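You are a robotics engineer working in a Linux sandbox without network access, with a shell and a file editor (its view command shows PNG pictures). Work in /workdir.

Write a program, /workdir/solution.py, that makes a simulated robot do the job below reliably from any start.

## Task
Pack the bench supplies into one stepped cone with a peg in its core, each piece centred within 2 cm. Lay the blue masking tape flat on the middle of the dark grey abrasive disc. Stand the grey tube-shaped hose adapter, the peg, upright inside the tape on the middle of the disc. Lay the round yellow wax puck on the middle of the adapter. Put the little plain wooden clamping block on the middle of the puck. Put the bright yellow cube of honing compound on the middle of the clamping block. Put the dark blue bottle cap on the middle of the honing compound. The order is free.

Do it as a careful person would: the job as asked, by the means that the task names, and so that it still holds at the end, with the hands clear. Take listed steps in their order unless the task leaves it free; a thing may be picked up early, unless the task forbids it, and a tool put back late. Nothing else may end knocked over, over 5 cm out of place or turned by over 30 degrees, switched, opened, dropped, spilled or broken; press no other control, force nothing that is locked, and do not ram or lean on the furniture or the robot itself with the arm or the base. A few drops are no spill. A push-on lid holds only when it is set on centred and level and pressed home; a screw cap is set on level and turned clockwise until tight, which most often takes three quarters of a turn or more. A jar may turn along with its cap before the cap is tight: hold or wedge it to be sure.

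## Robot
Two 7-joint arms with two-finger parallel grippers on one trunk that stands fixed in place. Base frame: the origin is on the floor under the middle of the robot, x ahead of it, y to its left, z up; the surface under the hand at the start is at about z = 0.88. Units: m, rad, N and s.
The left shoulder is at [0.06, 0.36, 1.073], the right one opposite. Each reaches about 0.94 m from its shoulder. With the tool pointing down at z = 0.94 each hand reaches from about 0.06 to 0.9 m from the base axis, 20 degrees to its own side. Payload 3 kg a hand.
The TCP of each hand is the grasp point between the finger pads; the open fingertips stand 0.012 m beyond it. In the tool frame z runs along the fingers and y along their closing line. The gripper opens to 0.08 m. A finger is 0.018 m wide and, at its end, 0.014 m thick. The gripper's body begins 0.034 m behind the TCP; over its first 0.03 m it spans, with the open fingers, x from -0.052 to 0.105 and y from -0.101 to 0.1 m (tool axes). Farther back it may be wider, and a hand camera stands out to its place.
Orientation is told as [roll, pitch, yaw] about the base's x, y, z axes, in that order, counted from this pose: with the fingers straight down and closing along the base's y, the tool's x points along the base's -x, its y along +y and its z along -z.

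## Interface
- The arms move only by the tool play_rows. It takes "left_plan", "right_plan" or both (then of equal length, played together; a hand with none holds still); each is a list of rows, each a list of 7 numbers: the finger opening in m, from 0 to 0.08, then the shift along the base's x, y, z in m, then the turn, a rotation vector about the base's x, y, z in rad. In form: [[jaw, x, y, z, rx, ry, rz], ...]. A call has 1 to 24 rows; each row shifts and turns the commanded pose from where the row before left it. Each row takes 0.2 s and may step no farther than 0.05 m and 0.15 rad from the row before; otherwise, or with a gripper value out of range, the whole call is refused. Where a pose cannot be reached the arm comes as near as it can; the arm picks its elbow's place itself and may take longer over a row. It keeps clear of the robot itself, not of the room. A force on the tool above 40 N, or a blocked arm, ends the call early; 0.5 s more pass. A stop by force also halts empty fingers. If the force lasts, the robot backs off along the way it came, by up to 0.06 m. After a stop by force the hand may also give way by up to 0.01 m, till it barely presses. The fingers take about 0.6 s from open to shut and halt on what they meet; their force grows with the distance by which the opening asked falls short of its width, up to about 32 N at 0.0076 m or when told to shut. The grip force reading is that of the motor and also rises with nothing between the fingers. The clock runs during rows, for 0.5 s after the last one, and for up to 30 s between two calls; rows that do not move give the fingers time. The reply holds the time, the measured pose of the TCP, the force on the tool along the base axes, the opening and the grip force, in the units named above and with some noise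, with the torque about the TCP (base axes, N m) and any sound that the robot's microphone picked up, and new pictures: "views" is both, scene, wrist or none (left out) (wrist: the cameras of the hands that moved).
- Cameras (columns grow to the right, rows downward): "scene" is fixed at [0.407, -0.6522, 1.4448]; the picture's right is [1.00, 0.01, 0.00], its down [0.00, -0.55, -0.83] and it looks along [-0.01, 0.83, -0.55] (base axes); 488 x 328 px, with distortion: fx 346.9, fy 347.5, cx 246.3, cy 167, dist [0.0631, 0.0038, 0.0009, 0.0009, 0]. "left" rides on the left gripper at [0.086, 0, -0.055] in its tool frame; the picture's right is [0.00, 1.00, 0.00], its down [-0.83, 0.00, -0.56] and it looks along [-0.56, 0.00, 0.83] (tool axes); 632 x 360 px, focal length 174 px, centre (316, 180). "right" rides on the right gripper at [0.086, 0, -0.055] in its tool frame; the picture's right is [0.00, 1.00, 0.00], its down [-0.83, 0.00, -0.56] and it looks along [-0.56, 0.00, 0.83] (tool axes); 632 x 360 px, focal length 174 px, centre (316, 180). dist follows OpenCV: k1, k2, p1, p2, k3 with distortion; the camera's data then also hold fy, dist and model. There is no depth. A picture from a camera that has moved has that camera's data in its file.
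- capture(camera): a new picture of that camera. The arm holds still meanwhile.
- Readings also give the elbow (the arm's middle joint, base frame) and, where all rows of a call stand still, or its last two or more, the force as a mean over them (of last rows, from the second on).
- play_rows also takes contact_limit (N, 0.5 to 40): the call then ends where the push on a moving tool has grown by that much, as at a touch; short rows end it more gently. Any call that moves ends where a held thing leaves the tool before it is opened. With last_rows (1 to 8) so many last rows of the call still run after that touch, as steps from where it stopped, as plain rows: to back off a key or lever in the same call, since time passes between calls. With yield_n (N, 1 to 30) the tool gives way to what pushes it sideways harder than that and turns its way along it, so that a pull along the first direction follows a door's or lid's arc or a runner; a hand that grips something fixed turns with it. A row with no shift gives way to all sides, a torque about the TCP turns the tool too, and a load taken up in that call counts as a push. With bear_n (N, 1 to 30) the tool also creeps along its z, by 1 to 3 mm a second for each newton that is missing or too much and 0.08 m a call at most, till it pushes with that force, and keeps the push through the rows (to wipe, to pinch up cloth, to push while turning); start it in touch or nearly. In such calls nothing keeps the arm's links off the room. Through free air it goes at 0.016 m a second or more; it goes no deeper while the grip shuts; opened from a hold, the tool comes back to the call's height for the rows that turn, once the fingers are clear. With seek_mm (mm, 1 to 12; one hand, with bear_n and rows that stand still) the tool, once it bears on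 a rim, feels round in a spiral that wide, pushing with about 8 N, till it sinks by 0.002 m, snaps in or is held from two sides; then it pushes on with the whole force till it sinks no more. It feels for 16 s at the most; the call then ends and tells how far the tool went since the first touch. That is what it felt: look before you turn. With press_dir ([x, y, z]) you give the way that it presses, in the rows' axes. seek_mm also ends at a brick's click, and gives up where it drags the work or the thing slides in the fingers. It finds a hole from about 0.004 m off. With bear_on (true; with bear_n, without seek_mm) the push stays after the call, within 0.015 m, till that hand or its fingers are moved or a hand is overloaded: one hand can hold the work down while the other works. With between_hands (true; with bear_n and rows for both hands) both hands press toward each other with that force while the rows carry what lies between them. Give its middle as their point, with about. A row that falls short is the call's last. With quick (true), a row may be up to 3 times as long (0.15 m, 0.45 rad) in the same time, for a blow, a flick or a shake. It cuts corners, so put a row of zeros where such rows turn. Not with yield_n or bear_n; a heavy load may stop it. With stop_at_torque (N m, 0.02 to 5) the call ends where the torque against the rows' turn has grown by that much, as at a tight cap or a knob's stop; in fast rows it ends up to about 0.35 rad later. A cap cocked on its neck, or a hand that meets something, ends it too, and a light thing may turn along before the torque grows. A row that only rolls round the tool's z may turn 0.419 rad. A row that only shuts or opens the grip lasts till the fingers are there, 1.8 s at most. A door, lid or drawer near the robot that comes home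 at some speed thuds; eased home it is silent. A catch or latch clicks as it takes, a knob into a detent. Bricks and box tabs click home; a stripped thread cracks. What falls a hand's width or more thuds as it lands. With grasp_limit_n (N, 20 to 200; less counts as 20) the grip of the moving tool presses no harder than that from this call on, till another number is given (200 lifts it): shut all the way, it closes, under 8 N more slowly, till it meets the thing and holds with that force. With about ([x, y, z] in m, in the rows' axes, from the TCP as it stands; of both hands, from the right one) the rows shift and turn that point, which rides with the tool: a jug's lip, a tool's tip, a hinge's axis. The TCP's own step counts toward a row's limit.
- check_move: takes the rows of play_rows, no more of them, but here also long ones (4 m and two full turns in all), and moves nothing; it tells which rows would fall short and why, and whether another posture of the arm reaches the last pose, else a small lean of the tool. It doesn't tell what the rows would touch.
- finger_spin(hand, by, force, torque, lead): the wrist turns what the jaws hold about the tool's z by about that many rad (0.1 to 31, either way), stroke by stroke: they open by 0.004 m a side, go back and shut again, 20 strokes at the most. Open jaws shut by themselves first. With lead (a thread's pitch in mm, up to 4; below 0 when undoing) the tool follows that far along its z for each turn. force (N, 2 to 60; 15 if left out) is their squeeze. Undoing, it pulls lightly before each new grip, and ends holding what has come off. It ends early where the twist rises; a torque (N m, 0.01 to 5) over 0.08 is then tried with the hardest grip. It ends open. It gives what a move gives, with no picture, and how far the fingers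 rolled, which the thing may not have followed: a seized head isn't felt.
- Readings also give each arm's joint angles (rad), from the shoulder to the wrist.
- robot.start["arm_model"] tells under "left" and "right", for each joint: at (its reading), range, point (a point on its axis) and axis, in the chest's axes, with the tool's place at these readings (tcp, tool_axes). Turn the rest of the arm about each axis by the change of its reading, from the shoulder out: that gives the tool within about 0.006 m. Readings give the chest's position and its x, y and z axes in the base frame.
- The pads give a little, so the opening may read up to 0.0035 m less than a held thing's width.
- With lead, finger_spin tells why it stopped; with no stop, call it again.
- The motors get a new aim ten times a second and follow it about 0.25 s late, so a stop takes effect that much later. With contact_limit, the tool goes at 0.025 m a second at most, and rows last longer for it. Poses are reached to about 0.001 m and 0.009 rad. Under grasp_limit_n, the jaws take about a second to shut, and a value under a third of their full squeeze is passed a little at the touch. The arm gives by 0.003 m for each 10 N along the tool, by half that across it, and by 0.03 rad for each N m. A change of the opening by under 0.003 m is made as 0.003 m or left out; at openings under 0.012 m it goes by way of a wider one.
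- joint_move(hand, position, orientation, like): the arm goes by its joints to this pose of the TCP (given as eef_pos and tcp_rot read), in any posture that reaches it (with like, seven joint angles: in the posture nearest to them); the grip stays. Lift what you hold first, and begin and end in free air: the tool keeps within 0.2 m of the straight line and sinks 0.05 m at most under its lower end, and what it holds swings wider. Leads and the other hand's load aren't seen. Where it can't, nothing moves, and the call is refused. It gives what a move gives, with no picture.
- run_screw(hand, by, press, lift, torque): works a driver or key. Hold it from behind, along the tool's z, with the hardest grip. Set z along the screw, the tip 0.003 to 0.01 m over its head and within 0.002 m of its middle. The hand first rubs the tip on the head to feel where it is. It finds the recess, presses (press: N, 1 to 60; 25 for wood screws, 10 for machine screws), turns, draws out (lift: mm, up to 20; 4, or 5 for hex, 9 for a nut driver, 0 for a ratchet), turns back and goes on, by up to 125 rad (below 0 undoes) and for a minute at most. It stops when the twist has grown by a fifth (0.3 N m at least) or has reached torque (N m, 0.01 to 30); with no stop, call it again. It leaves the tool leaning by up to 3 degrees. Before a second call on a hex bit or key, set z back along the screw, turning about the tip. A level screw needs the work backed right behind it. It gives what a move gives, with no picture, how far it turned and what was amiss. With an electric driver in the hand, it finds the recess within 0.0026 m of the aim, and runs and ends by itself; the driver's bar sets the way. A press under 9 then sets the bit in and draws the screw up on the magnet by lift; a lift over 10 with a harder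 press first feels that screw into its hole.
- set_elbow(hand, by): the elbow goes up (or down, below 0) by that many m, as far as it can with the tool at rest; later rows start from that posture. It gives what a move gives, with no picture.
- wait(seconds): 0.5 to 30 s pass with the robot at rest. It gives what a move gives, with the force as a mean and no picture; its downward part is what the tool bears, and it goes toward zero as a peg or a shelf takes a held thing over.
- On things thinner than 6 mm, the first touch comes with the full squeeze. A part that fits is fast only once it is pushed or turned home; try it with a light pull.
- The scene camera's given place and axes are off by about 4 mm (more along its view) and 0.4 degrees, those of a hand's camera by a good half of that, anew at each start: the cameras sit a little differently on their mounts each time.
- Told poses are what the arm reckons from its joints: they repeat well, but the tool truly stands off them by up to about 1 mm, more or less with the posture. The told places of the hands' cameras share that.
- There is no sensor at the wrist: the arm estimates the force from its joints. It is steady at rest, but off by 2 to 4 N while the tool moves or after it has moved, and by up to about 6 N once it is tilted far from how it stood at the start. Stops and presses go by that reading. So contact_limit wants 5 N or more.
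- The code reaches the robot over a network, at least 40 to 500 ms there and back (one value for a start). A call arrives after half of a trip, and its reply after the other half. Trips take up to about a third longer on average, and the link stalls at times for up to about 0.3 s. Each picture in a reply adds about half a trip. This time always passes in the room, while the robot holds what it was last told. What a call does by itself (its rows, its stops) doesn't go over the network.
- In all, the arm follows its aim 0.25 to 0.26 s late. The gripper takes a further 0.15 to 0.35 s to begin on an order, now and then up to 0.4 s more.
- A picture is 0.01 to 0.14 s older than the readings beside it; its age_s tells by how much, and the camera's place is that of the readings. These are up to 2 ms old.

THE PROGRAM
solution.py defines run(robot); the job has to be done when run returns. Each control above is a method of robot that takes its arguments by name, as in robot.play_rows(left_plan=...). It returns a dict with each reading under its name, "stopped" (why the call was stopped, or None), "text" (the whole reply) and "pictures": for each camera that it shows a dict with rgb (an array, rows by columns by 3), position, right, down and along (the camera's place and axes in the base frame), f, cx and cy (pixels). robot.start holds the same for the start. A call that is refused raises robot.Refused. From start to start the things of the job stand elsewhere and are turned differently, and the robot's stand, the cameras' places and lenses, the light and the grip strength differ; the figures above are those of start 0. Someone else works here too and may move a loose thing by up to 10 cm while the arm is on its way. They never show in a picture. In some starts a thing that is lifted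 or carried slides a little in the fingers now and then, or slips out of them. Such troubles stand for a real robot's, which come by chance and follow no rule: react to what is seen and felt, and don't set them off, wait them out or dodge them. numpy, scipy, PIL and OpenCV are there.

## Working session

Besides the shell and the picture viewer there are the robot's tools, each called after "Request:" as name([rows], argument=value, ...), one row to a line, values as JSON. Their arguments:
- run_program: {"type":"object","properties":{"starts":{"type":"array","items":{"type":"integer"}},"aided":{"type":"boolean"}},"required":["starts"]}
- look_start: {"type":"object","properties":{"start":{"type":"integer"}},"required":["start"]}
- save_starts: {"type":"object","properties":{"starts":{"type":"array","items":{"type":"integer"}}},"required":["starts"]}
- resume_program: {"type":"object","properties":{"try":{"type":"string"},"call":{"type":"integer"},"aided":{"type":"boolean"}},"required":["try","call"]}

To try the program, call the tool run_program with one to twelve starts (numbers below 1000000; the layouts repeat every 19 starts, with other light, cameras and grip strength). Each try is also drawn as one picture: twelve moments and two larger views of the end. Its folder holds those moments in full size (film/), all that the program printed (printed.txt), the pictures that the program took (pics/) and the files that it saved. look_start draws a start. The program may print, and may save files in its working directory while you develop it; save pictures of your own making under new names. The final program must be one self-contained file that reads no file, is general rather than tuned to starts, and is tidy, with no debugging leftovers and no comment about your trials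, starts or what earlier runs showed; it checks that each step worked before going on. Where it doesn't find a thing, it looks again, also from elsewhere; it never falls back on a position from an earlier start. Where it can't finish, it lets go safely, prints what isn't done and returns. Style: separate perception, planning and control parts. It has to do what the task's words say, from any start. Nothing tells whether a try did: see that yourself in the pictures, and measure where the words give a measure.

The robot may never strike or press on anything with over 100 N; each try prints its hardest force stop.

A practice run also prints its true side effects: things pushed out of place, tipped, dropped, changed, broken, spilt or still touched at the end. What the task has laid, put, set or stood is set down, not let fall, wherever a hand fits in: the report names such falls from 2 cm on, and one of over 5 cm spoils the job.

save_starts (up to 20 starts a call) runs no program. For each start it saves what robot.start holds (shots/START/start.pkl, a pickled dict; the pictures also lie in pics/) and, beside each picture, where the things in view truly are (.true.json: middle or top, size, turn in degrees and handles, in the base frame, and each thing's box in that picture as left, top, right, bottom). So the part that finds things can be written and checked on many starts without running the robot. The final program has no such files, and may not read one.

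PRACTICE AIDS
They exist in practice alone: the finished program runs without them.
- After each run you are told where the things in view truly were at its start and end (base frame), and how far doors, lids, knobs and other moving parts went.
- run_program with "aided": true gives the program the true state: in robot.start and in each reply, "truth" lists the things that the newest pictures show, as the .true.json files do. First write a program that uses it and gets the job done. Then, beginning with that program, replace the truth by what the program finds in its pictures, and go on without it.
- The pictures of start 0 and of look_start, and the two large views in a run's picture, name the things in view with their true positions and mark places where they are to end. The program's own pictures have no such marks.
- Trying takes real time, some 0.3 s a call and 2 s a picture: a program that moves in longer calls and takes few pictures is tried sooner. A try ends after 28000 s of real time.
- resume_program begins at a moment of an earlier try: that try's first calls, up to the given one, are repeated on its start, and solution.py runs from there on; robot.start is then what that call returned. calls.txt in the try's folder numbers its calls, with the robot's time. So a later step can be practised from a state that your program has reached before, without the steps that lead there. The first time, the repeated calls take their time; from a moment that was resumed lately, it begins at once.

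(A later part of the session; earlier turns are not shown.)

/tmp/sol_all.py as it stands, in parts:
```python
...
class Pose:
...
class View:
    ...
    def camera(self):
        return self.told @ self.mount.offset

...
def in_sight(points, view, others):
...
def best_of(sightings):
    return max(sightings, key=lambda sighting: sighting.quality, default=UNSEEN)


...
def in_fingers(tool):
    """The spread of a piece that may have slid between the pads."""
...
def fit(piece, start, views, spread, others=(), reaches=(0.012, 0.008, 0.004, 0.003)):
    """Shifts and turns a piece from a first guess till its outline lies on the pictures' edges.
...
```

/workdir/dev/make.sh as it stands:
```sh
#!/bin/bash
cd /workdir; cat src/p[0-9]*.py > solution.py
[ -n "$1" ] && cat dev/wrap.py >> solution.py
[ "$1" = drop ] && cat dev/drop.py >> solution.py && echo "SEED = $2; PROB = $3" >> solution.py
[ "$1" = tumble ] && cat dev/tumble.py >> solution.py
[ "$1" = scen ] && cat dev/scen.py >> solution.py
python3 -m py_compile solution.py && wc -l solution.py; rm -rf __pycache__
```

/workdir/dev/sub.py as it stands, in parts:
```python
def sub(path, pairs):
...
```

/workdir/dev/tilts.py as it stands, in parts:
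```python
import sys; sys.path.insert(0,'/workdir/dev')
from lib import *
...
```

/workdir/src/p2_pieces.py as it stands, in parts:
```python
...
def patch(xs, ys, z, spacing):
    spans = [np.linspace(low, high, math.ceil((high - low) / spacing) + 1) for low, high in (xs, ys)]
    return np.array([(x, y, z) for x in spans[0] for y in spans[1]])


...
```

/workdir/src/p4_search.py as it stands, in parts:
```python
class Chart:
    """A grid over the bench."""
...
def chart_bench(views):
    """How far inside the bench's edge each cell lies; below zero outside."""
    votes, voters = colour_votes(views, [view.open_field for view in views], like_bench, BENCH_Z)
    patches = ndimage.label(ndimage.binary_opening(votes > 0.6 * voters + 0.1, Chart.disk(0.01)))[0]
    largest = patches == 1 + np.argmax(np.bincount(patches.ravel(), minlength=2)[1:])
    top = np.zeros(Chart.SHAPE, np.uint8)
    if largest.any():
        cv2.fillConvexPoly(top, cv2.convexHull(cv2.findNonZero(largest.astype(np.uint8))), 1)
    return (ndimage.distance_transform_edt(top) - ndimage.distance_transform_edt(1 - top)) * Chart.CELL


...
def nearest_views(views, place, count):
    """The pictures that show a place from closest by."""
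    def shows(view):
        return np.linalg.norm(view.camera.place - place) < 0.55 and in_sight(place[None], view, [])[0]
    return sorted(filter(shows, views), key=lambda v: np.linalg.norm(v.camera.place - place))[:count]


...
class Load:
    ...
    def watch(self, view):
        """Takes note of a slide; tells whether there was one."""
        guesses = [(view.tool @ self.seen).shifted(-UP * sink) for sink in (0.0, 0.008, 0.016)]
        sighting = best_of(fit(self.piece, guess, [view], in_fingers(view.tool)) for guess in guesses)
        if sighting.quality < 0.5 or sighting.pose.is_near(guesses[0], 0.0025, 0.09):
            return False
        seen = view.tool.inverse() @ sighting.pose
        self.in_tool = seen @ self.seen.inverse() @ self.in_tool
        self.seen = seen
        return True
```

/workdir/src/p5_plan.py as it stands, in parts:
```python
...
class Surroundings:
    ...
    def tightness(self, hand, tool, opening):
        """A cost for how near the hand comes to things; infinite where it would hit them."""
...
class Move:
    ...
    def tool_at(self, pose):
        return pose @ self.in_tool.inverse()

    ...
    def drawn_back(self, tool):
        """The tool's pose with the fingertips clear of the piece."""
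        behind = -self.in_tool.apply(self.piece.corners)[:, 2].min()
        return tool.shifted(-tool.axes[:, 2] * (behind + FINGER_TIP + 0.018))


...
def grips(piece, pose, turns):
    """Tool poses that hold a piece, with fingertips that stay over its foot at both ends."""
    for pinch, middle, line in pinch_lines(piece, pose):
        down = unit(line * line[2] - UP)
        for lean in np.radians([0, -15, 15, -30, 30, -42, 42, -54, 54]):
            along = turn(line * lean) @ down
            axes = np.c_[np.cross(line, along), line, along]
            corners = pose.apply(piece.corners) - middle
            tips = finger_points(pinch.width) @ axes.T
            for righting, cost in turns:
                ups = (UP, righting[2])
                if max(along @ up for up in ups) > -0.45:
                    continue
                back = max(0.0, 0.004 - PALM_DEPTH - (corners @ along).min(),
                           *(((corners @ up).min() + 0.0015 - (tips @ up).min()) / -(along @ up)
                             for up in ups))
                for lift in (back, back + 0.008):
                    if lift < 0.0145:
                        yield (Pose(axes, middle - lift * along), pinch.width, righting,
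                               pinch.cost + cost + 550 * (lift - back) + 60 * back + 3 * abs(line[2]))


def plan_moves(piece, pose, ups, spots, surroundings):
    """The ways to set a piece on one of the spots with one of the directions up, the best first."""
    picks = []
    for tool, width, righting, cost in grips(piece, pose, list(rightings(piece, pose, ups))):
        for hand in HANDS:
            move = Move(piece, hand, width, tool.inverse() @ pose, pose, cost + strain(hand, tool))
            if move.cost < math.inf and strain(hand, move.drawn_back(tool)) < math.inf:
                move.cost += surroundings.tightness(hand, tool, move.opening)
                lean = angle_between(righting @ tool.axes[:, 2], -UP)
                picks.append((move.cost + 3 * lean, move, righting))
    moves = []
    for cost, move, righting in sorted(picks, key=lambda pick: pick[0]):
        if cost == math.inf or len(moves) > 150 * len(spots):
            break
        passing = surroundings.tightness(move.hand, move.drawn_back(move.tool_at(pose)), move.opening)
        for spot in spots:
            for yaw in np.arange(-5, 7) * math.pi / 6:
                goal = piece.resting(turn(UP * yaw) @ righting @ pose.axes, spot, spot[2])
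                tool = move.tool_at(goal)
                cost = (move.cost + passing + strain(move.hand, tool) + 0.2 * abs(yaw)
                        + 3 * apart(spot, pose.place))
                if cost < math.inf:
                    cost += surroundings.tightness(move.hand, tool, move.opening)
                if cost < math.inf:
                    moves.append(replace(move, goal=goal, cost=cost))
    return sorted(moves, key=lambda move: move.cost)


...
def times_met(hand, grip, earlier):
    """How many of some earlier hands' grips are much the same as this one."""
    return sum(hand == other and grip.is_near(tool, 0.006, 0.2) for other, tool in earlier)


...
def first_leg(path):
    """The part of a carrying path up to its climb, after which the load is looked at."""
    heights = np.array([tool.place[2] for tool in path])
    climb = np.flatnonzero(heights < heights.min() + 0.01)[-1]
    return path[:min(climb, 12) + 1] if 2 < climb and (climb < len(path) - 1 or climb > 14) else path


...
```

```bash
cd /workdir && cat src/p6_control.py; sed -n 1,30p src/p4_search.py
```

```text
# =============================================================================
# Control
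# =============================================================================

class Setback(Exception):
    """A step did not work; the job goes on from what is seen next."""


class Arm:
    """One arm with its gripper and its camera."""

    def __init__(self, robot, hand):
        self.robot, self.hand = robot, hand
        self.mount = Mount()
        self.jaw = FULL_OPENING
        self._read(robot.start)

    def _read(self, reply):
        roll, pitch, yaw = reply[f"{self.hand}_tcp_rot"]
        self.tool = Pose(tool_axes(yaw, pitch, roll), np.array(reply[f"{self.hand}_eef_pos"]))
        self.opening = reply[f"{self.hand}_opening"]

    def _rows(self, path, stride, swing):
        rows = []
        for start, end in zip([self.tool] + path, path):
            shift, spin = end.place - start.place, turn_between(start.axes, end.axes)
            count = math.ceil(max(np.linalg.norm(shift) / stride, np.linalg.norm(spin) / swing, 1))
            rows += [[self.jaw] + (np.r_[shift, spin] / count).tolist()] * count
        return rows

    def _play(self, rows, **options):
        """Plays rows; tells whether they ran to their end."""
        try:
            reply = self.robot.play_rows(**{f"{self.hand}_plan": rows}, **options)
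        except self.robot.Refused as refusal:
            raise Setback(f"a move was refused: {refusal}") from refusal
        self._read(reply)
        if "left the tool" in (reply["stopped"] or ""):
            self._read(self.robot.wait(seconds=1.0))    # the fingers are still closing
        return not (reply["stopped"] or any("out of reach" in key for key in reply))

    def follow(self, path, stride=0.04, **options):
        """Moves along tool poses; tells whether it got to the last."""
        rows = self._rows(path, stride, 0.14)
        return (all(self._play(rows[k:k + 24], **options) for k in range(0, len(rows), 24))
                and self.tool.is_near(path[-1], 0.006, 0.05))

    def sink_till_touch(self):
        self.follow([self.tool.shifted(UP * (BENCH_Z - self.tool.place[2]))], stride=0.005,
                    contact_limit=6)

    def can_follow(self, path):
        keys = path[::-math.ceil(len(path) / 24)][::-1]
        try:
            reply = self.robot.check_move(**{f"{self.hand}_plan": self._rows(keys, 4.0, 4.0)})
        except self.robot.Refused:
            return False
        return "would fall short" not in reply["text"]

    def set_jaw(self, opening):
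        self.jaw = float(min(opening, FULL_OPENING))
        self._play([[self.jaw] + [0.0] * 6])

    @property
    def is_holding(self):
        return self.jaw == 0 and self.opening > 0.006

    def look(self):
        picture = self.robot.capture(camera=self.hand)["pictures"][self.hand]
        return View(picture, self.mount, self.tool, self.opening)


class Job:
    """Builds the stack from the bottom up, always going by what the cameras last showed."""

    ROUNDS = 36
    SEARCHES = 3        # how many may be in vain
    FINE = 0.005        # how far off its middle a piece is left at first
    FAIR = 0.015        # how far off it is left after several tries, or under other pieces

    def __init__(self, robot):
        self.arms = {hand: Arm(robot, hand) for hand in HANDS}
        self.scene = Scene()
        self.laid = set()               # pieces that were set down on the stack and checked there
        self.tries = Counter()
        self.failed_grips = []
        self.vain_searches = 0

    # The job as a whole

    def build(self):
        self.scene.find_all(self.survey(0), [arm.mount for arm in self.arms.values()])
        for _ in range(self.ROUNDS):
            try:
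                if not self.undone():
                    self.review(self.scene.poses[DISC].place)
                    if not self.undone():
                        return
                may_search = self.vain_searches < self.SEARCHES
                if (self.scene.missing() and may_search) or not self.advance(self.undone()[0]):
                    if not may_search:
                        return
                    self.search()
            except Setback as setback:
                print(f"Setback: {setback}.")

    def undone(self):
        """The pieces from the lowest one on that isn't in its place."""
        poses = self.scene.poses
        done = [DISC in poses] + [piece in self.laid and sits_right(piece, poses, self.FAIR)
                                  for piece in PIECES[1:]]
        return () if all(done) else PIECES[done.index(False):]

    def advance(self, piece):
        """Does the next thing toward stacking a piece; tells whether there was any."""
        poses = self.scene.poses
        if piece not in poses:
            return False
        if other := in_the_way(piece, poses):
            return self.put_aside(other)
        return (self.stack(piece, piece.ups) or self.prepare(piece)
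                or self.stack(piece, piece.spare_ups) or self.dig_out(piece))

    def stack(self, piece, ups):
        """Takes a piece straight to the stack, if it can be set there with a direction up."""
        poses, surroundings = self.scene.poses, Surroundings(self.scene, piece)
        moves = plan_moves(piece, poses[piece], ups, [stack_spot(piece, poses)], surroundings)
        return self.make_one_of(moves, surroundings, onto_stack=True)

    def prepare(self, piece):
        poses, surroundings = self.scene.poses, Surroundings(self.scene, piece)
        moves = plan_first_halves(piece, poses[piece], stack_spot(piece, poses), surroundings)
        return self.make_one_of(moves, surroundings)

    def put_aside(self, piece):
        poses, surroundings = self.scene.poses, Surroundings(self.scene, piece)
        spots = surroundings.free_spots(piece, poses[piece].place, poses[DISC].place)
        moves = plan_moves(piece, poses[piece], piece.rest_ups, spots, surroundings)
        return self.make_one_of(moves, surroundings)

    def dig_out(self, piece):
        """Takes pieces off the stack till one that lies against it can be put aside."""
        pose, stacked = self.scene.poses[piece], PIECES[1:PIECES.index(piece)]
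        bare = Surroundings(self.scene, piece, *stacked)
        spots = bare.free_spots(piece, pose.place, self.scene.poses[DISC].place)
        if (apart(pose.place, self.scene.poses[DISC].place) < 0.16
                and plan_moves(piece, pose, piece.rest_ups, spots, bare)):
            for above in reversed(stacked):
                if not self.put_aside(above):
                    break
                if self.put_aside(piece):
                    return True
        return False

    def finish(self):
        """Lets go of anything held, clears the hands and tells what is left undone."""
        for arm in self.arms.values():
            try:
                if arm.is_holding:
                    arm.sink_till_touch()
                    arm.set_jaw(arm.opening + 0.02)
                self.rest(arm)
            except Setback as setback:
                print(f"The {arm.hand} hand did not get back: {setback}.")
        if undone := self.undone():
            print(f"Not done: {names(undone)}.")
        else:
            print("The stack is complete.")

    # Looking

    def survey(self, attempt):
        views = []
        for arm in self.arms.values():
            views += self.look_from(arm, survey_poses(arm.hand, attempt))
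        return views

    def look_from(self, arm, tools):
        self.rest(self.other(arm))
        views = []
        for tool in tools:
            try:
                self.travel(arm, tool)
            except Setback as setback:
                print(f"Looking from where the hand is: {setback}.")
            views.append(arm.look())
        return views

    def review(self, place):
        """Looks at a place from all sides and brings the pieces' poses up to date."""
        height = max(1.11, float(self.scene.piece_heights().max()) + 0.07)
        arm = max(self.arms.values(), key=lambda arm: (
            len(poses_around(arm.hand, place, height)), -apart(arm.tool.place, place)))
        return self.scene.update(self.look_from(arm, poses_around(arm.hand, place, height)))

    def search(self):
        """Looks over the whole bench anew, and from nearer by for the pieces still missing."""
        missing = self.scene.missing()
        print(f"Searching for {names(missing) or 'a way to go on'}.")
        views = self.survey(1 + self.vain_searches)
        for piece, place in self.scene.update(views):
            if piece in self.scene.missing():
                self.review(place)
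        self.scene.chart(views)
        self.failed_grips.clear()
        self.vain_searches += len(self.scene.missing()) >= len(missing)

    def give_up_step(self, place, reason):
        """Ends a step after a new look at the place where it went wrong."""
        self.review(place)
        raise Setback(reason)

    # Moving the empty hand

    def other(self, arm):
        return next(other for other in self.arms.values() if other is not arm)

    def rest(self, arm):
        if not arm.tool.is_near(rest_pose(arm.hand), 0.02, 0.2):
            self.travel(arm, rest_pose(arm.hand))

    def travel(self, arm, end):
        """Brings the empty hand to a pose, or as near above it as the things there allow."""
        path = plan_travel(arm.hand, arm.tool, end, arm.jaw, Surroundings(self.scene))
        if not (path and arm.follow(path)):
            raise Setback(f"the {arm.hand} hand did not reach its place")

    def withdraw(self, arm, move):
        """Lets go, with no more opening than is needed, and draws the fingers back, then up."""
        if arm.is_holding:
            arm.set_jaw(arm.opening + 0.01)
        clear = move.drawn_back(arm.tool)
        arm.follow([clear, clear.shifted(UP * 0.03)], stride=0.012)
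        arm.set_jaw(move.opening)

    # Moving a piece

    def make_one_of(self, moves, surroundings, onto_stack=False):
        """Makes the first of the moves whose path the arm can follow; tells whether there is one."""
        refused, everything = [], Surroundings(self.scene)
        for move in moves:
            arm, grip = self.arms[move.hand], move.tool_at(self.scene.poses[move.piece])
            if times_met(arm.hand, grip, self.failed_grips) or times_met(arm.hand, grip, refused) > 1:
                continue
            ready, end = move.drawn_back(grip), move.tool_at(move.goal)
            there = plan_travel(arm.hand, arm.tool, ready, move.opening, everything)
            carry = there and plan_carry(move, grip, end, surroundings)
            if carry:
                self.rest(self.other(arm))
                keys = there[::4] + [there[-1], ready, grip] + carry[::4] + [carry[-1], end]
                if arm.can_follow(keys + [move.drawn_back(end)]):
                    self.transfer(move, onto_stack)
                    return True
            refused.append((arm.hand, grip))
            if len(refused) >= 40:
                break
        return False

    def transfer(self, move, onto_stack):
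        """Takes a piece to its goal and checks that it stands there."""
        arm, piece, poses = self.arms[move.hand], move.piece, self.scene.poses
        print(f"Taking the {piece.name} {'to the stack' if onto_stack else 'to another place'}.")
        load = self.take(arm, move)
        try:
            self.deliver(arm, move, load, onto_stack)
        except Setback as setback:
            place = arm.tool.place
            if arm.is_holding:
                self.abandon(arm, move, load)
            else:
                self.withdraw(arm, move)
            self.give_up_step(place, str(setback))
        near = [other for other in PIECES
                if other in poses and apart(poses[other].place, move.goal.place) < 0.15]
        if self.scene.check([arm.look()], near)[piece] is not Verdict.SEEN:
            self.review(move.goal.place)
        if onto_stack:
            self.tries[piece] += 1
            if sits_right(piece, poses, self.FINE if self.tries[piece] < 3 else self.FAIR):
                self.laid.add(piece)

    def take(self, arm, move):
        """Grips a piece and tells how it sits in the fingers."""
        piece, poses = move.piece, self.scene.poses
        planned = poses[piece]
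        self.travel(arm, move.drawn_back(move.tool_at(planned)).shifted(UP * 0.07))
        arm.set_jaw(move.opening)
        try:
            self.reach_round(arm, move, planned)
            arm.set_jaw(0.0)
            if abs(arm.opening - move.width) > 0.006:
                raise Setback(f"the fingers did not close on the {piece.name} as they should")
        except Setback as setback:
            self.failed_grips.append((arm.hand, move.tool_at(planned)))
            self.withdraw(arm, move)
            self.give_up_step(planned.place, str(setback))
        view = arm.look()
        self.scene.confirm(piece, [view])
        self.laid.discard(piece)
        load = Load(piece, poses.pop(piece), view)
        move.in_tool = load.in_tool
        return load

    def reach_round(self, arm, move, planned):
        """Comes down on a piece, looking at it twice on the way, till the fingers are beside it."""
        ready = move.drawn_back(self.aim_at(arm, move, planned))
        over = ready.shifted(UP * (arm.tool.place[2] - ready.place[2]))
        if not arm.follow([over, ready], stride=0.02):
            raise Setback(f"the hand did not get to the {move.piece.name}")
        grip = self.aim_at(arm, move, planned)
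        if not (arm.follow([move.drawn_back(grip), grip], stride=0.005, contact_limit=8)
                or arm.tool.is_near(grip, 0.002, 0.03)):
            raise Setback(f"the fingers did not get round the {move.piece.name}")

    def aim_at(self, arm, move, planned):
        """The tool's pose for the grip, by a new picture."""
        piece, poses = move.piece, self.scene.poses
        verdict = self.scene.check([arm.look()], [piece])[piece]
        if (verdict in (Verdict.DOUBTFUL, Verdict.GONE)
                or not poses[piece].is_near(planned, 0.008, 0.15)):
            raise Setback(f"the {piece.name} is not where it was")
        return move.tool_at(poses[piece])

    def deliver(self, arm, move, load, onto_stack):
        """Carries the load to its goal, sets it down and lets go."""
        for _ in range(3):
            self.carry(arm, move, load, onto_stack)
            if self.lower(arm, move, load):
                self.scene.poses[move.piece] = move.rest((arm.tool @ load.in_tool).place)
                self.withdraw(arm, move)
                return
        raise Setback(f"the {move.piece.name} did not touch down where it should")

    def abandon(self, arm, move, load):
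        """Carries the load, high over all things, to a free spot and sets it down there."""
        piece, surroundings = move.piece, Surroundings(self.scene)
        spots = surroundings.free_spots(piece, arm.tool.place,
                                        self.scene.poses.get(DISC, move.goal).place)
        goals = [piece.resting(axes, spot, BENCH_Z)
                 for axes in (move.goal.axes, load.origin.axes) for spot in spots]
        goals = [goal for goal in goals if strain(arm.hand, move.tool_at(goal))
                 + surroundings.tightness(arm.hand, move.tool_at(goal), move.opening) < math.inf]
        move.goal = (goals + [load.origin])[0]
        move.floor = max(piece.foot(arm.tool @ load.in_tool) + 0.02, BENCH_Z + 0.05)
        try:
            self.deliver(arm, move, load, onto_stack=False)
        except Setback as setback:
            print(f"Setback: {setback}.")
            if arm.is_holding:
                arm.sink_till_touch()
            self.withdraw(arm, move)

    def watch(self, arm, move, load):
        """Checks that the load is still held, and how; gives the picture."""
        if not arm.is_holding:
            raise Setback(f"the {move.piece.name} slipped out of the fingers")
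        view = arm.look()
        if load.watch(view):
            print(f"The {move.piece.name} has slid in the fingers.")
        move.in_tool = load.in_tool
        return view

    def carry(self, arm, move, load, onto_stack):
        """Brings the load over its goal, leg by leg."""
        for _ in range(12):
            path = plan_carry(move, arm.tool, move.tool_at(move.goal), Surroundings(self.scene))
            if not path:
                raise Setback(f"there is no way on with the {move.piece.name}")
            leg = first_leg(path)
            ran = arm.follow(leg, stride=0.03)
            view = self.watch(arm, move, load)
            if not ran:
                raise Setback(f"the hand was held up with the {move.piece.name}")
            if leg is path:
                if onto_stack:
                    self.aim_at_stack(view, move, load)
                if apart(arm.tool.place, move.tool_at(move.goal).place) < 0.008:
                    return
        raise Setback(f"the {move.piece.name} did not get to its goal")

    def aim_at_stack(self, view, move, load):
        """Checks the stack under the load and sets the goal by it."""
        piece = move.piece
        held = solids({piece: view.tool @ load.in_tool})
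        verdicts = self.scene.check([view], PIECES[:PIECES.index(piece)], held).values()
        if self.undone()[0] is not piece or (Verdict.DOUBTFUL in verdicts
                                             and Verdict.SEEN not in verdicts):
            raise Setback("the stack is not as it was left")
        spot = stack_spot(piece, self.scene.poses)
        move.goal = piece.resting(move.goal.axes, spot, spot[2])

    def lower(self, arm, move, load):
        """Lowers the load till it touches; tells whether it then stands on its goal."""
        end = move.tool_at(move.goal)
        over = end.shifted(UP * (arm.tool.place[2] - end.place[2]))
        arm.follow([over, end.shifted(UP * 0.005)], stride=0.005, contact_limit=6)
        touched = False
        for _ in range(2):
            if arm.is_holding:
                touched = not arm.follow([end.shifted(-UP * 0.012)], stride=0.001, contact_limit=5)
                if arm.is_holding and touched and abs(arm.tool.place[2] - end.place[2]) < 0.003:
                    return True
        self.watch(arm, move, load)
        resting = arm.tool @ load.in_tool
        return (touched and apart(resting.place, move.goal.place) < 0.008
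                and abs(move.piece.foot(resting) - move.piece.foot(move.goal)) < 0.012)


def names(pieces):
    return ", ".join(piece.name for piece in pieces)


def run(robot):
    job = Job(robot)
    try:
        job.build()
    except Exception as error:    # whatever went wrong, the hands still have to let go safely
        print(f"Stopping: {error}.")
    job.finish()


class Chart:
    """A grid over the bench."""

    CELL = 0.005
    ORIGIN = np.array([0.15, -0.9])
    SHAPE = (181, 361)
    XY = np.moveaxis(np.indices(SHAPE), 0, -1) * CELL + ORIGIN

    @classmethod
    def cells(cls, points):
        """The indices of the cells under points."""
        index = np.rint((points[..., :2] - cls.ORIGIN) / cls.CELL).astype(int)
        return tuple(np.clip(index[..., k], 0, cls.SHAPE[k] - 1) for k in (0, 1))

    @classmethod
    def disk(cls, radius):
        span = np.arange(-math.ceil(radius / cls.CELL), math.ceil(radius / cls.CELL) + 1)
        return np.hypot(span[:, None], span) * cls.CELL <= radius + 1e-6

    @classmethod
    def widened(cls, heights, radius):
        return cv2.dilate(heights, cls.disk(radius).astype(np.uint8))

    @classmethod
    def ring_mean(cls, image, inner, outer):
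        span = np.arange(-math.ceil(outer / cls.CELL), math.ceil(outer / cls.CELL) + 1)
        radii = np.hypot(span[:, None], span) * cls.CELL
        kernel = ((radii >= inner) & (radii <= outer)).astype(np.float32)
```

```bash
cd /workdir && cat dev/wrap.py; cat dev/rep.py; dev/make.sh; awk 'length>100{print FILENAME": "FNR": "length}' src/*.py; python3 - <<'E'
import ast,collections,re
src=open('solution.py').read()
t=ast.parse(src)
names=collections.Counter(re.findall(r'[A-Za-z_][A-Za-z_0-9]*',src))
for n in ast.walk(t):
    if isinstance(n,(ast.FunctionDef,ast.ClassDef)) and names[n.name]<2: print('unused def',n.name)
    if isinstance(n,ast.Name) and isinstance(n.ctx,ast.Store) and names[n.id]<2: print('unused name',n.id)
    if isinstance(n,ast.Attribute) and isinstance(n.ctx,ast.Store) and names[n.attr]<2: print('unused attr',n.attr)
for f in ast.walk(t):
    if isinstance(f,ast.FunctionDef):
        st={n.id for n in ast.walk(f) if isinstance(n,ast.Name) and isinstance(n.ctx,ast.Store)}|{a.arg for a in f.args.args}
        ld={n.id for n in ast.walk(f) if isinstance(n,ast.Name) and isinstance(n.ctx,ast.Load)}
        u=st-ld-{'_','self','cls'}
        if u: print(f.name,u)
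E
```

```text
# ---- development wrapper ----
import pickle as _pickle, traceback as _tb, sys as _sys
_run = run
class _Rec:
    def __init__(s, robot):
        s.r = robot; s.start = robot.start; s.Refused = robot.Refused; s.n = 0; s.f = open('log.pkl', 'wb'); _pickle.dump(('start', {}, robot.start, ''), s.f); s.truth = {}
    def __getattr__(s, name):
        def call(**k):
            f = _sys._getframe(1); st = []
            while f and f.f_code.co_name not in ('run', 'build', '_b'):
                if f.f_code.co_name not in ('<genexpr>', '_play', 'play'): st.append(f.f_code.co_name)
                f = f.f_back
            where = '<'.join(st[:3])
            rep = getattr(s.r, name)(**k); s.n += 1; _pickle.dump((name, k, rep, where), s.f)
            if name == 'play_rows':
                h = 'left' if 'left_plan' in k else 'right'
                print(f"   #{s.n} t{rep['time']} {where} {h[0]} n{len(k[h+'_plan'])}", rep[h+'_eef_pos'], rep[h+'_tcp_rot'], 'F', rep[h+'_contact_force'], 'o', rep[h+'_opening'], (rep['stopped'] or '')[:70], [x for x in rep if 'reach' in x] or '')
            elif name == 'check_move': print(f"   #{s.n} check", rep['text'][:300].replace('\n', ' | '))
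            for t in rep.get('truth') or []:
                n = t['name']
                if n in ("abrasive disc","masking tape","hose adapter","beeswax puck","clamping block","honing compound","lid"):
                    if n not in s.truth or np.linalg.norm(np.subtract(t['centre'], s.truth[n]['centre'])) > .0015: print('      truth', n, t['centre'], t['yaw'], t['tilt'], t['foot_top_z'])
                    s.truth[n] = t
            return rep
        return call
_confirm = Scene.confirm
def _c(self, piece, views, held=()):
    r = _confirm(self, piece, views, held)
    if r is not Verdict.HIDDEN:
        print('      confirm', piece.name, r.name, self.poses[piece].place.round(4), 'q%.2f' % judge(piece, self.poses[piece], views, solids(self.poses, piece) + list(held)).quality if len(views) < 5 else '')
    return r
Scene.confirm = _c
_ff = find_fallen
def find_fallen(piece, *a):
    r = _ff(piece, *a)
    print('      find_fallen', piece.name, 'q%.2f' % r.quality, r.pose and (r.pose.place.round(4), r.pose.axes[2].round(2)))
    return r
_build = Job.build
def _b(self):
    try: _build(self)
    except Exception: _tb.print_exc(file=_sys.stdout); raise
Job.build = _b
def run(robot):
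    rec = _Rec(robot)
    try: _run(rec)
    except Exception: _tb.print_exc(file=_sys.stdout)
    finally:
        rec.f.close(); print('\n' * 3000)
import sys,glob,pickle,numpy as np,re
N=["abrasive disc","masking tape","hose adapter","beeswax puck","clamping block","honing compound","lid"]
for d in sorted(glob.glob(f'/workdir/runs/{sys.argv[1]}_start*'),key=lambda s:int(s.split('start')[-1])):
    L=[l.strip() for l in open(d+'/printed.txt') if l.strip() and not l.startswith('   ')]
    t=' '.join(L)
    t=re.sub(r'Taking the (\w+ )?(\w+) to the stack\.',r'>\2',t); t=re.sub(r'Taking the (\w+ )?(\w+) to another place\.',r'<\2',t).replace('Setback: ','!')
    print(d.split('/')[-1],t)
1745 solution.py
src/p2_pieces.py: 167: 101
src/p4_search.py: 68: 103
src/p4_search.py: 147: 102
src/p4_search.py: 148: 101
src/p4_search.py: 324: 102
src/p5_plan.py: 168: 102
src/p5_plan.py: 185: 102
src/p5_plan.py: 300: 101
src/p6_control.py: 241: 101
src/p6_control.py: 245: 102
unused def run
unused def __matmul__
unused def __post_init__
like_grey {'light'}
like_tape {'light'}
like_puck {'light'}
like_block {'light'}
like_compound {'light'}
```

```bash
cd /workdir && cat dev/sub.py && python3 - <<'E'
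import sys; sys.path.insert(0,'dev')
from sub import sub
sub('p2_pieces.py',[("""    spans = [np.linspace(low, high, math.ceil((high - low) / spacing) + 1) for low, high in (xs, ys)]
    return np.array([(x, y, z) for x in spans[0] for y in spans[1]])""",
"""    xs, ys = (np.linspace(*ends, math.ceil(np.ptp(ends) / spacing) + 1) for ends in (xs, ys))
    return np.array([(x, y, z) for x in xs for y in ys])""")])
sub('p4_search.py',[("""    return (ndimage.distance_transform_edt(top) - ndimage.distance_transform_edt(1 - top)) * Chart.CELL
""","""    inside, outside = ndimage.distance_transform_edt(top), ndimage.distance_transform_edt(1 - top)
    return (inside - outside) * Chart.CELL
"""),
("""    def shows(view):
        return np.linalg.norm(view.camera.place - place) < 0.55 and in_sight(place[None], view, [])[0]
    return sorted(filter(shows, views), key=lambda v: np.linalg.norm(v.camera.place - place))[:count]
""","""    def distance(view):
        return np.linalg.norm(view.camera.place - place)

    showing = [view for view in views if distance(view) < 0.55 and in_sight(place[None], view, [])]
    return sorted(showing, key=distance)[:count]
"""),
("""        sighting = best_of(fit(self.piece, guess, [view], in_fingers(view.tool)) for guess in guesses)
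""","""        spread = in_fingers(view.tool)
        sighting = best_of(fit(self.piece, guess, [view], spread) for guess in guesses)
""")])
sub('p5_plan.py',[("""                for lift in (back, back + 0.008):
                    if lift < 0.0145:
                        yield (Pose(axes, middle - lift * along), pinch.width, righting,
                               pinch.cost + cost + 550 * (lift - back) + 60 * back + 3 * abs(line[2]))
""","""                cost += pinch.cost + 60 * back + 3 * abs(line[2])
                for lift in (back, back + 0.008):
                    if lift < 0.0145:
                        yield (Pose(axes, middle - lift * along), pinch.width, righting,
                               cost + 550 * (lift - back))
"""),
("""        passing = surroundings.tightness(move.hand, move.drawn_back(move.tool_at(pose)), move.opening)
""","""        ready = move.drawn_back(move.tool_at(pose))
        passing = surroundings.tightness(move.hand, ready, move.opening)
"""),
("""    return path[:min(climb, 12) + 1] if 2 < climb and (climb < len(path) - 1 or climb > 14) else path
""","""    if 2 < climb and (climb < len(path) - 1 or climb > 14):
        return path[:min(climb, 12) + 1]
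    return path
""")])
sub('p6_control.py',[('''        """Makes the first of the moves whose path the arm can follow; tells whether there is one."""''',
'''        """Makes the first of the moves that the arm can follow; tells whether there is one."""'''),
("""            if times_met(arm.hand, grip, self.failed_grips) or times_met(arm.hand, grip, refused) > 1:
""","""            if (times_met(arm.hand, grip, self.failed_grips)
                    or times_met(arm.hand, grip, refused) > 1):
""")])
E
sed -i 's/distance(view) < 0.55 and in_sight(place\[None\], view, \[\])\]/distance(view) < 0.55 and in_sight(place[None], view, [])[0]]/' src/p4_search.py
python3 - <<'E'
import sys; sys.path.insert(0,'/workdir/dev')
from sub import sub
sub('p4_search.py',[("""    showing = [view for view in views if distance(view) < 0.55 and in_sight(place[None], view, [])[0]]
""","""    showing = [view for view in views
               if distance(view) < 0.55 and in_sight(place[None], view, [])[0]]
""")])
E
awk 'length>100{print FILENAME": "FNR": "length}' src/*.py; dev/make.sh dev
```

```text
def sub(path, pairs):
    path='/workdir/src/'+path
    s=open(path).read()
    for a,b in pairs:
        if isinstance(a,tuple): i=s.index(a[0]); a=s[i:s.index(a[1],i)]
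        assert s.count(a)==1,(path,a,s.count(a))
        s=s.replace(a,b)
    open(path,'w').write(s)
1805 solution.py
```

Request:
run_program(starts=[120,121,122,123,124,125,126,127])

```text
start 120: the program ran to its end; ended at 258 s after 171 calls; force stops 0; side effects: none; picture: runs/015_start120/film.png
truly, at the start (base frame, m): masking tape middle [0.424, 0.288, 0.892], turned 10.0 degrees; abrasive disc middle [0.433, 0.106, 0.884], turned -75.0 degrees; hose adapter middle [0.302, 0.608, 0.925], turned 82.0 degrees; beeswax puck middle [0.367, -0.134, 0.891], turned -3.0 degrees; clamping block middle [0.715, -0.094, 0.893], turned -35.0 degrees; honing compound middle [0.3, -0.353, 0.893], turned 108.0 degrees; lid middle [0.48, -0.183, 0.888], turned -90.0 degrees; worn carbide insert middle [0.579, 0.22, 0.954], turned -108.0 degrees; insert screw middle [0.579, 0.22, 0.951], turned -90.0 degrees; helical cutterhead middle [0.579, 0.23, 0.923], turned -90.0 degrees; waterstone middle [0.574, 0.51, 0.898], turned -90.0 degrees; walnut panel middle [0.609, -0.143, 0.889], turned -90.0 degrees; cutterhead cradle middle [0.579, 0.22, 0.903], turned -90.0 degrees; sanding block middle [0.584, -0.303, 0.895], turned -5.0 degrees; carbide insert middle [0.586, -0.02, 0.885], turned -63.0 degrees; carbide insert middle [0.562, -0.02, 0.885], turned -81.0 degrees
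truly, at the end (base frame, m): masking tape middle [0.432, 0.105, 0.901], turned 10.0 degrees; abrasive disc middle [0.433, 0.106, 0.884], turned -75.0 degrees; hose adapter middle [0.434, 0.106, 0.934], turned 22.0 degrees; beeswax puck middle [0.433, 0.106, 0.99], turned -3.0 degrees; clamping block middle [0.432, 0.104, 1.014], turned 56.0 degrees; honing compound middle [0.433, 0.105, 1.04], turned 77.0 degrees; lid middle [0.433, 0.107, 1.061], turned -90.0 degrees; beech blank middle [0.374, -0.383, 0.9], turned -85.0 degrees; wax tin lid middle [0.504, -0.403, 0.916], turned -90.0 degrees; wooden mallet middle [0.494, -0.563, 0.91], turned 2.0 degrees; wax tin middle [0.504, -0.403, 0.899], turned -90.0 degrees; waterstone middle [0.574, 0.51, 0.898], turned -90.0 degrees; bench chisel middle [0.659, 0.504, 0.891], turned 180.0 degrees; pine board middle [0.465, 0.89, 0.894], turned -90.0 degrees; low-angle block plane middle [0.634, 0.785, 0.906], turned -86.0 degrees; sanding block middle [0.584, -0.303, 0.895], turned -5.0 degrees

start 121: the program ran to its end; ended at 255 s after 170 calls; force stops 0; side effects: none; picture: runs/015_start121/film.png
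truly, at the start (base frame, m): masking tape middle [0.437, 0.393, 0.892], turned 96.0 degrees; abrasive disc middle [0.46, 0.13, 0.884], turned -92.0 degrees; hose adapter middle [0.49, 0.592, 0.925], turned 87.0 degrees; beeswax puck middle [0.376, -0.059, 0.891], turned -122.0 degrees; clamping block middle [0.48, -0.103, 0.893], turned 66.0 degrees; honing compound middle [0.466, -0.177, 0.893], turned -151.0 degrees; lid middle [0.53, -0.175, 0.888], turned -90.0 degrees; worn carbide insert middle [0.629, 0.27, 0.954], turned -108.0 degrees; helical cutterhead middle [0.629, 0.28, 0.923], turned -90.0 degrees; cutterhead cradle middle [0.629, 0.27, 0.903], turned -90.0 degrees; carbide insert middle [0.612, 0.03, 0.885], turned -81.0 degrees; carbide insert middle [0.636, 0.03, 0.885], turned -63.0 degrees; insert tray middle [0.624, 0.05, 0.888], turned -90.0 degrees; carbide insert middle [0.612, 0.07, 0.885], turned -90.0 degrees; waterstone middle [0.624, 0.56, 0.898], turned -90.0 degrees; walnut panel middle [0.659, -0.135, 0.889], turned -90.0 degrees
truly, at the end (base frame, m): masking tape middle [0.46, 0.131, 0.901], turned 66.0 degrees; abrasive disc middle [0.46, 0.13, 0.884], turned -92.0 degrees; hose adapter middle [0.46, 0.13, 0.934], turned 27.0 degrees; beeswax puck middle [0.459, 0.132, 0.99], turned -122.0 degrees; clamping block middle [0.459, 0.13, 1.014], turned 66.0 degrees; honing compound middle [0.459, 0.131, 1.04], turned -120.0 degrees; lid middle [0.459, 0.131, 1.061], turned -90.0 degrees; beech blank middle [0.424, -0.375, 0.9], turned -85.0 degrees; wax tin lid middle [0.554, -0.395, 0.916], turned -90.0 degrees; wooden mallet middle [0.544, -0.555, 0.91], turned 2.0 degrees; wax tin middle [0.554, -0.395, 0.899], turned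 -90.0 degrees; waterstone middle [0.624, 0.56, 0.898], turned -90.0 degrees; bench chisel middle [0.709, 0.554, 0.891], turned 180.0 degrees

start 122: the program ran to its end; ended at 375 s after 208 calls; force stops 0; side effects: none; picture: runs/015_start122/film.png
truly, at the start (base frame, m): masking tape middle [0.508, 0.29, 0.892], turned 179.0 degrees; abrasive disc middle [0.382, -0.025, 0.884], turned 93.0 degrees; hose adapter middle [0.462, 0.463, 0.925], turned -141.0 degrees; beeswax puck middle [0.451, -0.159, 0.891], turned 79.0 degrees; clamping block middle [0.624, -0.123, 0.893], turned 0.0 degrees; honing compound middle [0.435, -0.29, 0.893], turned 21.0 degrees; lid middle [0.53, -0.315, 0.888], turned -90.0 degrees; worn carbide insert middle [0.629, 0.22, 0.954], turned -108.0 degrees; helical cutterhead middle [0.629, 0.23, 0.923], turned -90.0 degrees; cutterhead cradle middle [0.629, 0.22, 0.903], turned -90.0 degrees; brass brush middle [0.711, 0.219, 0.889], turned -87.0 degrees; walnut panel middle [0.659, -0.275, 0.889], turned -90.0 degrees; carbide insert middle [0.612, 0.02, 0.885], turned -90.0 degrees; carbide insert middle [0.636, 0.02, 0.885], turned -72.0 degrees; insert tray middle [0.624, 0.0, 0.888], turned -90.0 degrees; bench dog middle [0.784, 0.269, 0.891], turned -10.0 degrees
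truly, at the end (base frame, m): masking tape middle [0.381, -0.024, 0.901], turned 150.0 degrees; abrasive disc middle [0.382, -0.025, 0.884], turned 93.0 degrees; hose adapter middle [0.382, -0.025, 0.934], turned 159.0 degrees; beeswax puck middle [0.381, -0.027, 0.99], turned 48.0 degrees; clamping block middle [0.381, -0.026, 1.014], turned 30.0 degrees; honing compound middle [0.381, -0.026, 1.04], turned -38.0 degrees; lid middle [0.382, -0.025, 1.061], turned -30.0 degrees; beech blank middle [0.424, -0.515, 0.9], turned -85.0 degrees; wax tin lid middle [0.554, -0.535, 0.916], turned -90.0 degrees; wax tin middle [0.554, -0.535, 0.899], turned -90.0 degrees; waterstone middle [0.624, 0.51, 0.898], turned -90.0 degrees; wooden mallet middle [0.544, -0.695, 0.91], turned 2.0 degrees; sanding block middle [0.634, -0.435, 0.895], turned -5.0 degrees; bench chisel middle [0.709, 0.504, 0.891], turned 180.0 degrees

start 123: the program ran to its end; ended at 265 s after 164 calls; force stops 0; side effects: none; picture: runs/015_start123/film.png
truly, at the start (base frame, m): masking tape middle [0.384, 0.119, 0.892], turned -174.0 degrees; abrasive disc middle [0.464, -0.027, 0.884], turned -89.0 degrees; hose adapter middle [0.391, 0.406, 0.925], turned -163.0 degrees; beeswax puck middle [0.42, -0.265, 0.891], turned -96.0 degrees; clamping block middle [0.545, -0.246, 0.893], turned 75.0 degrees; honing compound middle [0.414, -0.38, 0.893], turned -36.0 degrees; lid middle [0.53, -0.313, 0.888], turned -90.0 degrees; worn carbide insert middle [0.629, 0.22, 0.954], turned -108.0 degrees; insert screw middle [0.629, 0.22, 0.951], turned -90.0 degrees; helical cutterhead middle [0.629, 0.23, 0.923], turned -90.0 degrees; cutterhead cradle middle [0.629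, 0.22, 0.903], turned -90.0 degrees; brass brush middle [0.711, 0.219, 0.889], turned -87.0 degrees; carbide insert middle [0.636, 0.02, 0.885], turned -72.0 degrees; carbide insert middle [0.612, 0.02, 0.885], turned -90.0 degrees; star wrench middle [0.74, 0.01, 0.889], turned -90.0 degrees; bench dog middle [0.792, 0.109, 0.891], turned 5.0 degrees
truly, at the end (base frame, m): masking tape middle [0.465, -0.028, 0.901], turned -175.0 degrees; abrasive disc middle [0.464, -0.027, 0.884], turned -89.0 degrees; hose adapter middle [0.465, -0.027, 0.934], turned 167.0 degrees; beeswax puck middle [0.464, -0.027, 0.99], turned -96.0 degrees; clamping block middle [0.463, -0.028, 1.014], turned 46.0 degrees; honing compound middle [0.463, -0.029, 1.04], turned -37.0 degrees; lid middle [0.463, -0.029, 1.061], turned -60.0 degrees; beech blank middle [0.424, -0.513, 0.9], turned -85.0 degrees; wax tin lid middle [0.554, -0.533, 0.916], turned -90.0 degrees; wax tin middle [0.554, -0.533, 0.899], turned -90.0 degrees; waterstone middle [0.624, 0.51, 0.898], turned -90.0 degrees; wooden mallet middle [0.544, -0.693, 0.91], turned 2.0 degrees; sanding block middle [0.634, -0.433, 0.895], turned -5.0 degrees; bench chisel middle [0.709, 0.504, 0.891], turned 180.0 degrees

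start 124: the program ran to its end; ended at 245 s after 170 calls; force stops 0; side effects: none; picture: runs/015_start124/film.png
truly, at the start (base frame, m): masking tape middle [0.349, 0.247, 0.892], turned -106.0 degrees; abrasive disc middle [0.39, 0.024, 0.884], turned 31.0 degrees; hose adapter middle [0.413, 0.547, 0.925], turned 164.0 degrees; beeswax puck middle [0.331, -0.144, 0.891], turned 179.0 degrees; clamping block middle [0.616, -0.071, 0.893], turned -19.0 degrees; honing compound middle [0.439, -0.341, 0.893], turned -80.0 degrees; lid middle [0.438, -0.23, 0.888], turned -90.0 degrees; worn carbide insert middle [0.579, 0.27, 0.954], turned -108.0 degrees; helical cutterhead middle [0.579, 0.28, 0.923], turned -90.0 degrees; cutterhead cradle middle [0.579, 0.27, 0.903], turned -90.0 degrees; brass brush middle [0.661, 0.269, 0.889], turned -87.0 degrees; walnut panel middle [0.567, -0.19, 0.889], turned -90.0 degrees; bench dog middle [0.734, 0.319, 0.891], turned -10.0 degrees; carbide insert middle [0.562, 0.07, 0.885], turned -90.0 degrees; carbide insert middle [0.586, 0.07, 0.885], turned -72.0 degrees; sanding block middle [0.542, -0.35, 0.895], turned -5.0 degrees
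truly, at the end (base frame, m): masking tape middle [0.389, 0.023, 0.901], turned -106.0 degrees; abrasive disc middle [0.39, 0.024, 0.884], turned 31.0 degrees; hose adapter middle [0.39, 0.023, 0.934], turned 108.0 degrees; beeswax puck middle [0.389, 0.025, 0.99], turned 179.0 degrees; clamping block middle [0.389, 0.024, 1.014], turned -20.0 degrees; honing compound middle [0.39, 0.023, 1.04], turned -51.0 degrees; lid middle [0.39, 0.023, 1.061], turned -60.0 degrees; beech blank middle [0.332, -0.43, 0.9], turned -85.0 degrees; wax tin lid middle [0.462, -0.45, 0.916], turned -90.0 degrees; wax tin middle [0.462, -0.45, 0.899], turned -90.0 degrees; wooden mallet middle [0.452, -0.61, 0.91], turned 2.0 degrees; waterstone middle [0.574, 0.56, 0.898], turned -90.0 degrees; sanding block middle [0.542, -0.35, 0.895], turned -5.0 degrees; worn carbide insert middle [0.579, 0.27, 0.954], turned -108.0 degrees; helical cutterhead middle [0.579, 0.28, 0.923], turned -90.0 degrees; cutterhead cradle middle [0.579, 0.27, 0.903], turned -90.0 degrees

start 125: the program ran to its end; ended at 309 s after 166 calls; force stops 0; side effects: none; picture: runs/015_start125/film.png
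truly, at the start (base frame, m): masking tape middle [0.5, 0.208, 0.892], turned -64.0 degrees; abrasive disc middle [0.413, -0.016, 0.884], turned -12.0 degrees; hose adapter middle [0.495, 0.348, 0.925], turned 157.0 degrees; beeswax puck middle [0.382, -0.185, 0.891], turned -89.0 degrees; clamping block middle [0.43, -0.266, 0.893], turned 82.0 degrees; honing compound middle [0.363, -0.326, 0.893], turned 118.0 degrees; lid middle [0.495, -0.28, 0.888], turned -90.0 degrees; worn carbide insert middle [0.629, 0.22, 0.954], turned -108.0 degrees; helical cutterhead middle [0.629, 0.23, 0.923], turned -90.0 degrees; cutterhead cradle middle [0.629, 0.22, 0.903], turned -90.0 degrees; walnut panel middle [0.625, -0.24, 0.889], turned -90.0 degrees; carbide insert middle [0.612, 0.02, 0.885], turned -90.0 degrees; brass brush middle [0.711, 0.219, 0.889], turned -87.0 degrees; sanding block middle [0.6, -0.4, 0.895], turned -5.0 degrees; carbide insert middle [0.636, 0.02, 0.885], turned -72.0 degrees; insert tray middle [0.624, 0.0, 0.888], turned -90.0 degrees
truly, at the end (base frame, m): masking tape middle [0.411, -0.015, 0.901], turned -64.0 degrees; abrasive disc middle [0.413, -0.016, 0.884], turned -12.0 degrees; hose adapter middle [0.412, -0.015, 0.934], turned 127.0 degrees; beeswax puck middle [0.412, -0.014, 0.99], turned -89.0 degrees; clamping block middle [0.411, -0.016, 1.014], turned 112.0 degrees; honing compound middle [0.412, -0.015, 1.04], turned -151.0 degrees; lid middle [0.411, -0.015, 1.061], turned -60.0 degrees; beech blank middle [0.39, -0.48, 0.9], turned -85.0 degrees; wax tin lid middle [0.52, -0.5, 0.916], turned -90.0 degrees; wax tin middle [0.52, -0.5, 0.899], turned -90.0 degrees; wooden mallet middle [0.51, -0.66, 0.91], turned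 2.0 degrees; waterstone middle [0.624, 0.51, 0.898], turned -90.0 degrees; sanding block middle [0.6, -0.4, 0.895], turned -5.0 degrees; pine board middle [0.514, 0.89, 0.894], turned -90.0 degrees; bench chisel middle [0.709, 0.504, 0.891], turned 180.0 degrees

start 126: the program ran to its end; ended at 265 s after 166 calls; force stops 0; side effects: none; picture: runs/015_start126/film.png
truly, at the start (base frame, m): masking tape middle [0.393, 0.199, 0.892], turned 83.0 degrees; abrasive disc middle [0.486, 0.036, 0.884], turned -19.0 degrees; hose adapter middle [0.529, 0.513, 0.925], turned 178.0 degrees; beeswax puck middle [0.445, -0.144, 0.891], turned -46.0 degrees; clamping block middle [0.545, -0.168, 0.893], turned 140.0 degrees; honing compound middle [0.369, -0.335, 0.893], turned 157.0 degrees; lid middle [0.53, -0.239, 0.888], turned -90.0 degrees; worn carbide insert middle [0.629, 0.17, 0.954], turned -108.0 degrees; helical cutterhead middle [0.629, 0.18, 0.923], turned -90.0 degrees; cutterhead cradle middle [0.629, 0.17, 0.903], turned -90.0 degrees; waterstone middle [0.624, 0.46, 0.898], turned -90.0 degrees; brass brush middle [0.711, 0.169, 0.889], turned -87.0 degrees; bench dog middle [0.784, 0.219, 0.891], turned -10.0 degrees; walnut panel middle [0.659, -0.199, 0.889], turned -90.0 degrees; bench chisel middle [0.709, 0.454, 0.891], turned 180.0 degrees; sanding block middle [0.634, -0.359, 0.895], turned -5.0 degrees
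truly, at the end (base frame, m): masking tape middle [0.486, 0.034, 0.901], turned 80.0 degrees; abrasive disc middle [0.486, 0.036, 0.884], turned -19.0 degrees; hose adapter middle [0.486, 0.036, 0.934], turned 148.0 degrees; beeswax puck middle [0.485, 0.037, 0.99], turned -46.0 degrees; clamping block middle [0.484, 0.037, 1.014], turned 140.0 degrees; honing compound middle [0.483, 0.039, 1.04], turned -143.0 degrees; lid middle [0.483, 0.038, 1.061], turned -60.0 degrees; beech blank middle [0.424, -0.439, 0.9], turned -85.0 degrees; wax tin lid middle [0.554, -0.459, 0.916], turned -90.0 degrees; wax tin middle [0.554, -0.459, 0.899], turned -90.0 degrees; wooden mallet middle [0.544, -0.619, 0.91], turned 2.0 degrees; waterstone middle [0.624, 0.46, 0.898], turned -90.0 degrees; pine board middle [0.515, 0.84, 0.894], turned -90.0 degrees; sanding block middle [0.634, -0.359, 0.895], turned -5.0 degrees; bench chisel middle [0.709, 0.454, 0.891], turned 180.0 degrees

start 127: the program ran to its end; ended at 250 s after 165 calls; force stops 0; side effects: none; picture: runs/015_start127/film.png
truly, at the start (base frame, m): masking tape middle [0.563, 0.127, 0.892], turned 96.0 degrees; abrasive disc middle [0.456, -0.05, 0.884], turned 37.0 degrees; hose adapter middle [0.571, 0.519, 0.925], turned 100.0 degrees; beeswax puck middle [0.498, -0.231, 0.891], turned 56.0 degrees; clamping block middle [0.678, -0.131, 0.893], turned 136.0 degrees; honing compound middle [0.43, -0.405, 0.893], turned -131.0 degrees; lid middle [0.58, -0.312, 0.888], turned -90.0 degrees; helical cutterhead middle [0.679, 0.23, 0.923], turned -90.0 degrees; cutterhead cradle middle [0.679, 0.22, 0.903], turned -90.0 degrees; carbide insert middle [0.662, 0.02, 0.885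], turned -90.0 degrees; carbide insert middle [0.686, 0.02, 0.885], turned -72.0 degrees; walnut panel middle [0.709, -0.272, 0.889], turned -90.0 degrees; insert tray middle [0.674, 0.0, 0.888], turned -90.0 degrees; carbide insert middle [0.662, -0.02, 0.885], turned -81.0 degrees; beech blank middle [0.474, -0.512, 0.9], turned -85.0 degrees; brass brush middle [0.761, 0.219, 0.889], turned -87.0 degrees
truly, at the end (base frame, m): masking tape middle [0.454, -0.051, 0.901], turned 102.0 degrees; abrasive disc middle [0.456, -0.05, 0.884], turned 37.0 degrees; hose adapter middle [0.456, -0.051, 0.934], turned 40.0 degrees; beeswax puck middle [0.455, -0.051, 0.99], turned 55.0 degrees; clamping block middle [0.455, -0.051, 1.014], turned 136.0 degrees; honing compound middle [0.456, -0.05, 1.04], turned -70.0 degrees; lid middle [0.455, -0.05, 1.061], turned -60.0 degrees; beech blank middle [0.474, -0.512, 0.9], turned -85.0 degrees; wax tin lid middle [0.604, -0.532, 0.916], turned -90.0 degrees; wax tin middle [0.604, -0.532, 0.899], turned -90.0 degrees; waterstone middle [0.674, 0.51, 0.898], turned -90.0 degrees; wooden mallet middle [0.594, -0.692, 0.91], turned 2.0 degrees; sanding block middle [0.684, -0.432, 0.895], turned -5.0 degrees
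```

```bash
cd /workdir && python3 dev/rep.py 015
```

```text
015_start120 >tape >adapter >puck >block >compound The honing compound has slid in the fingers. The honing compound has slid in the fingers. >cap The stack is complete.
015_start121 >tape >adapter >puck >block >compound >cap The stack is complete.
015_start122 >tape >adapter >puck !the wax puck slipped out of the fingers. >puck !the wax puck slipped out of the fingers. >puck >block >compound The honing compound has slid in the fingers. >cap The stack is complete.
015_start123 >tape >adapter >puck >block >compound The honing compound has slid in the fingers. >cap The stack is complete.
015_start124 >tape >adapter The hose adapter has slid in the fingers. The hose adapter has slid in the fingers. >puck >block >compound >cap The stack is complete.
015_start125 >tape >adapter >puck >block >compound >cap The stack is complete.
015_start126 >tape >adapter >puck >block >compound >cap The stack is complete.
015_start127 >tape >adapter >puck >block >compound >cap The stack is complete.
```

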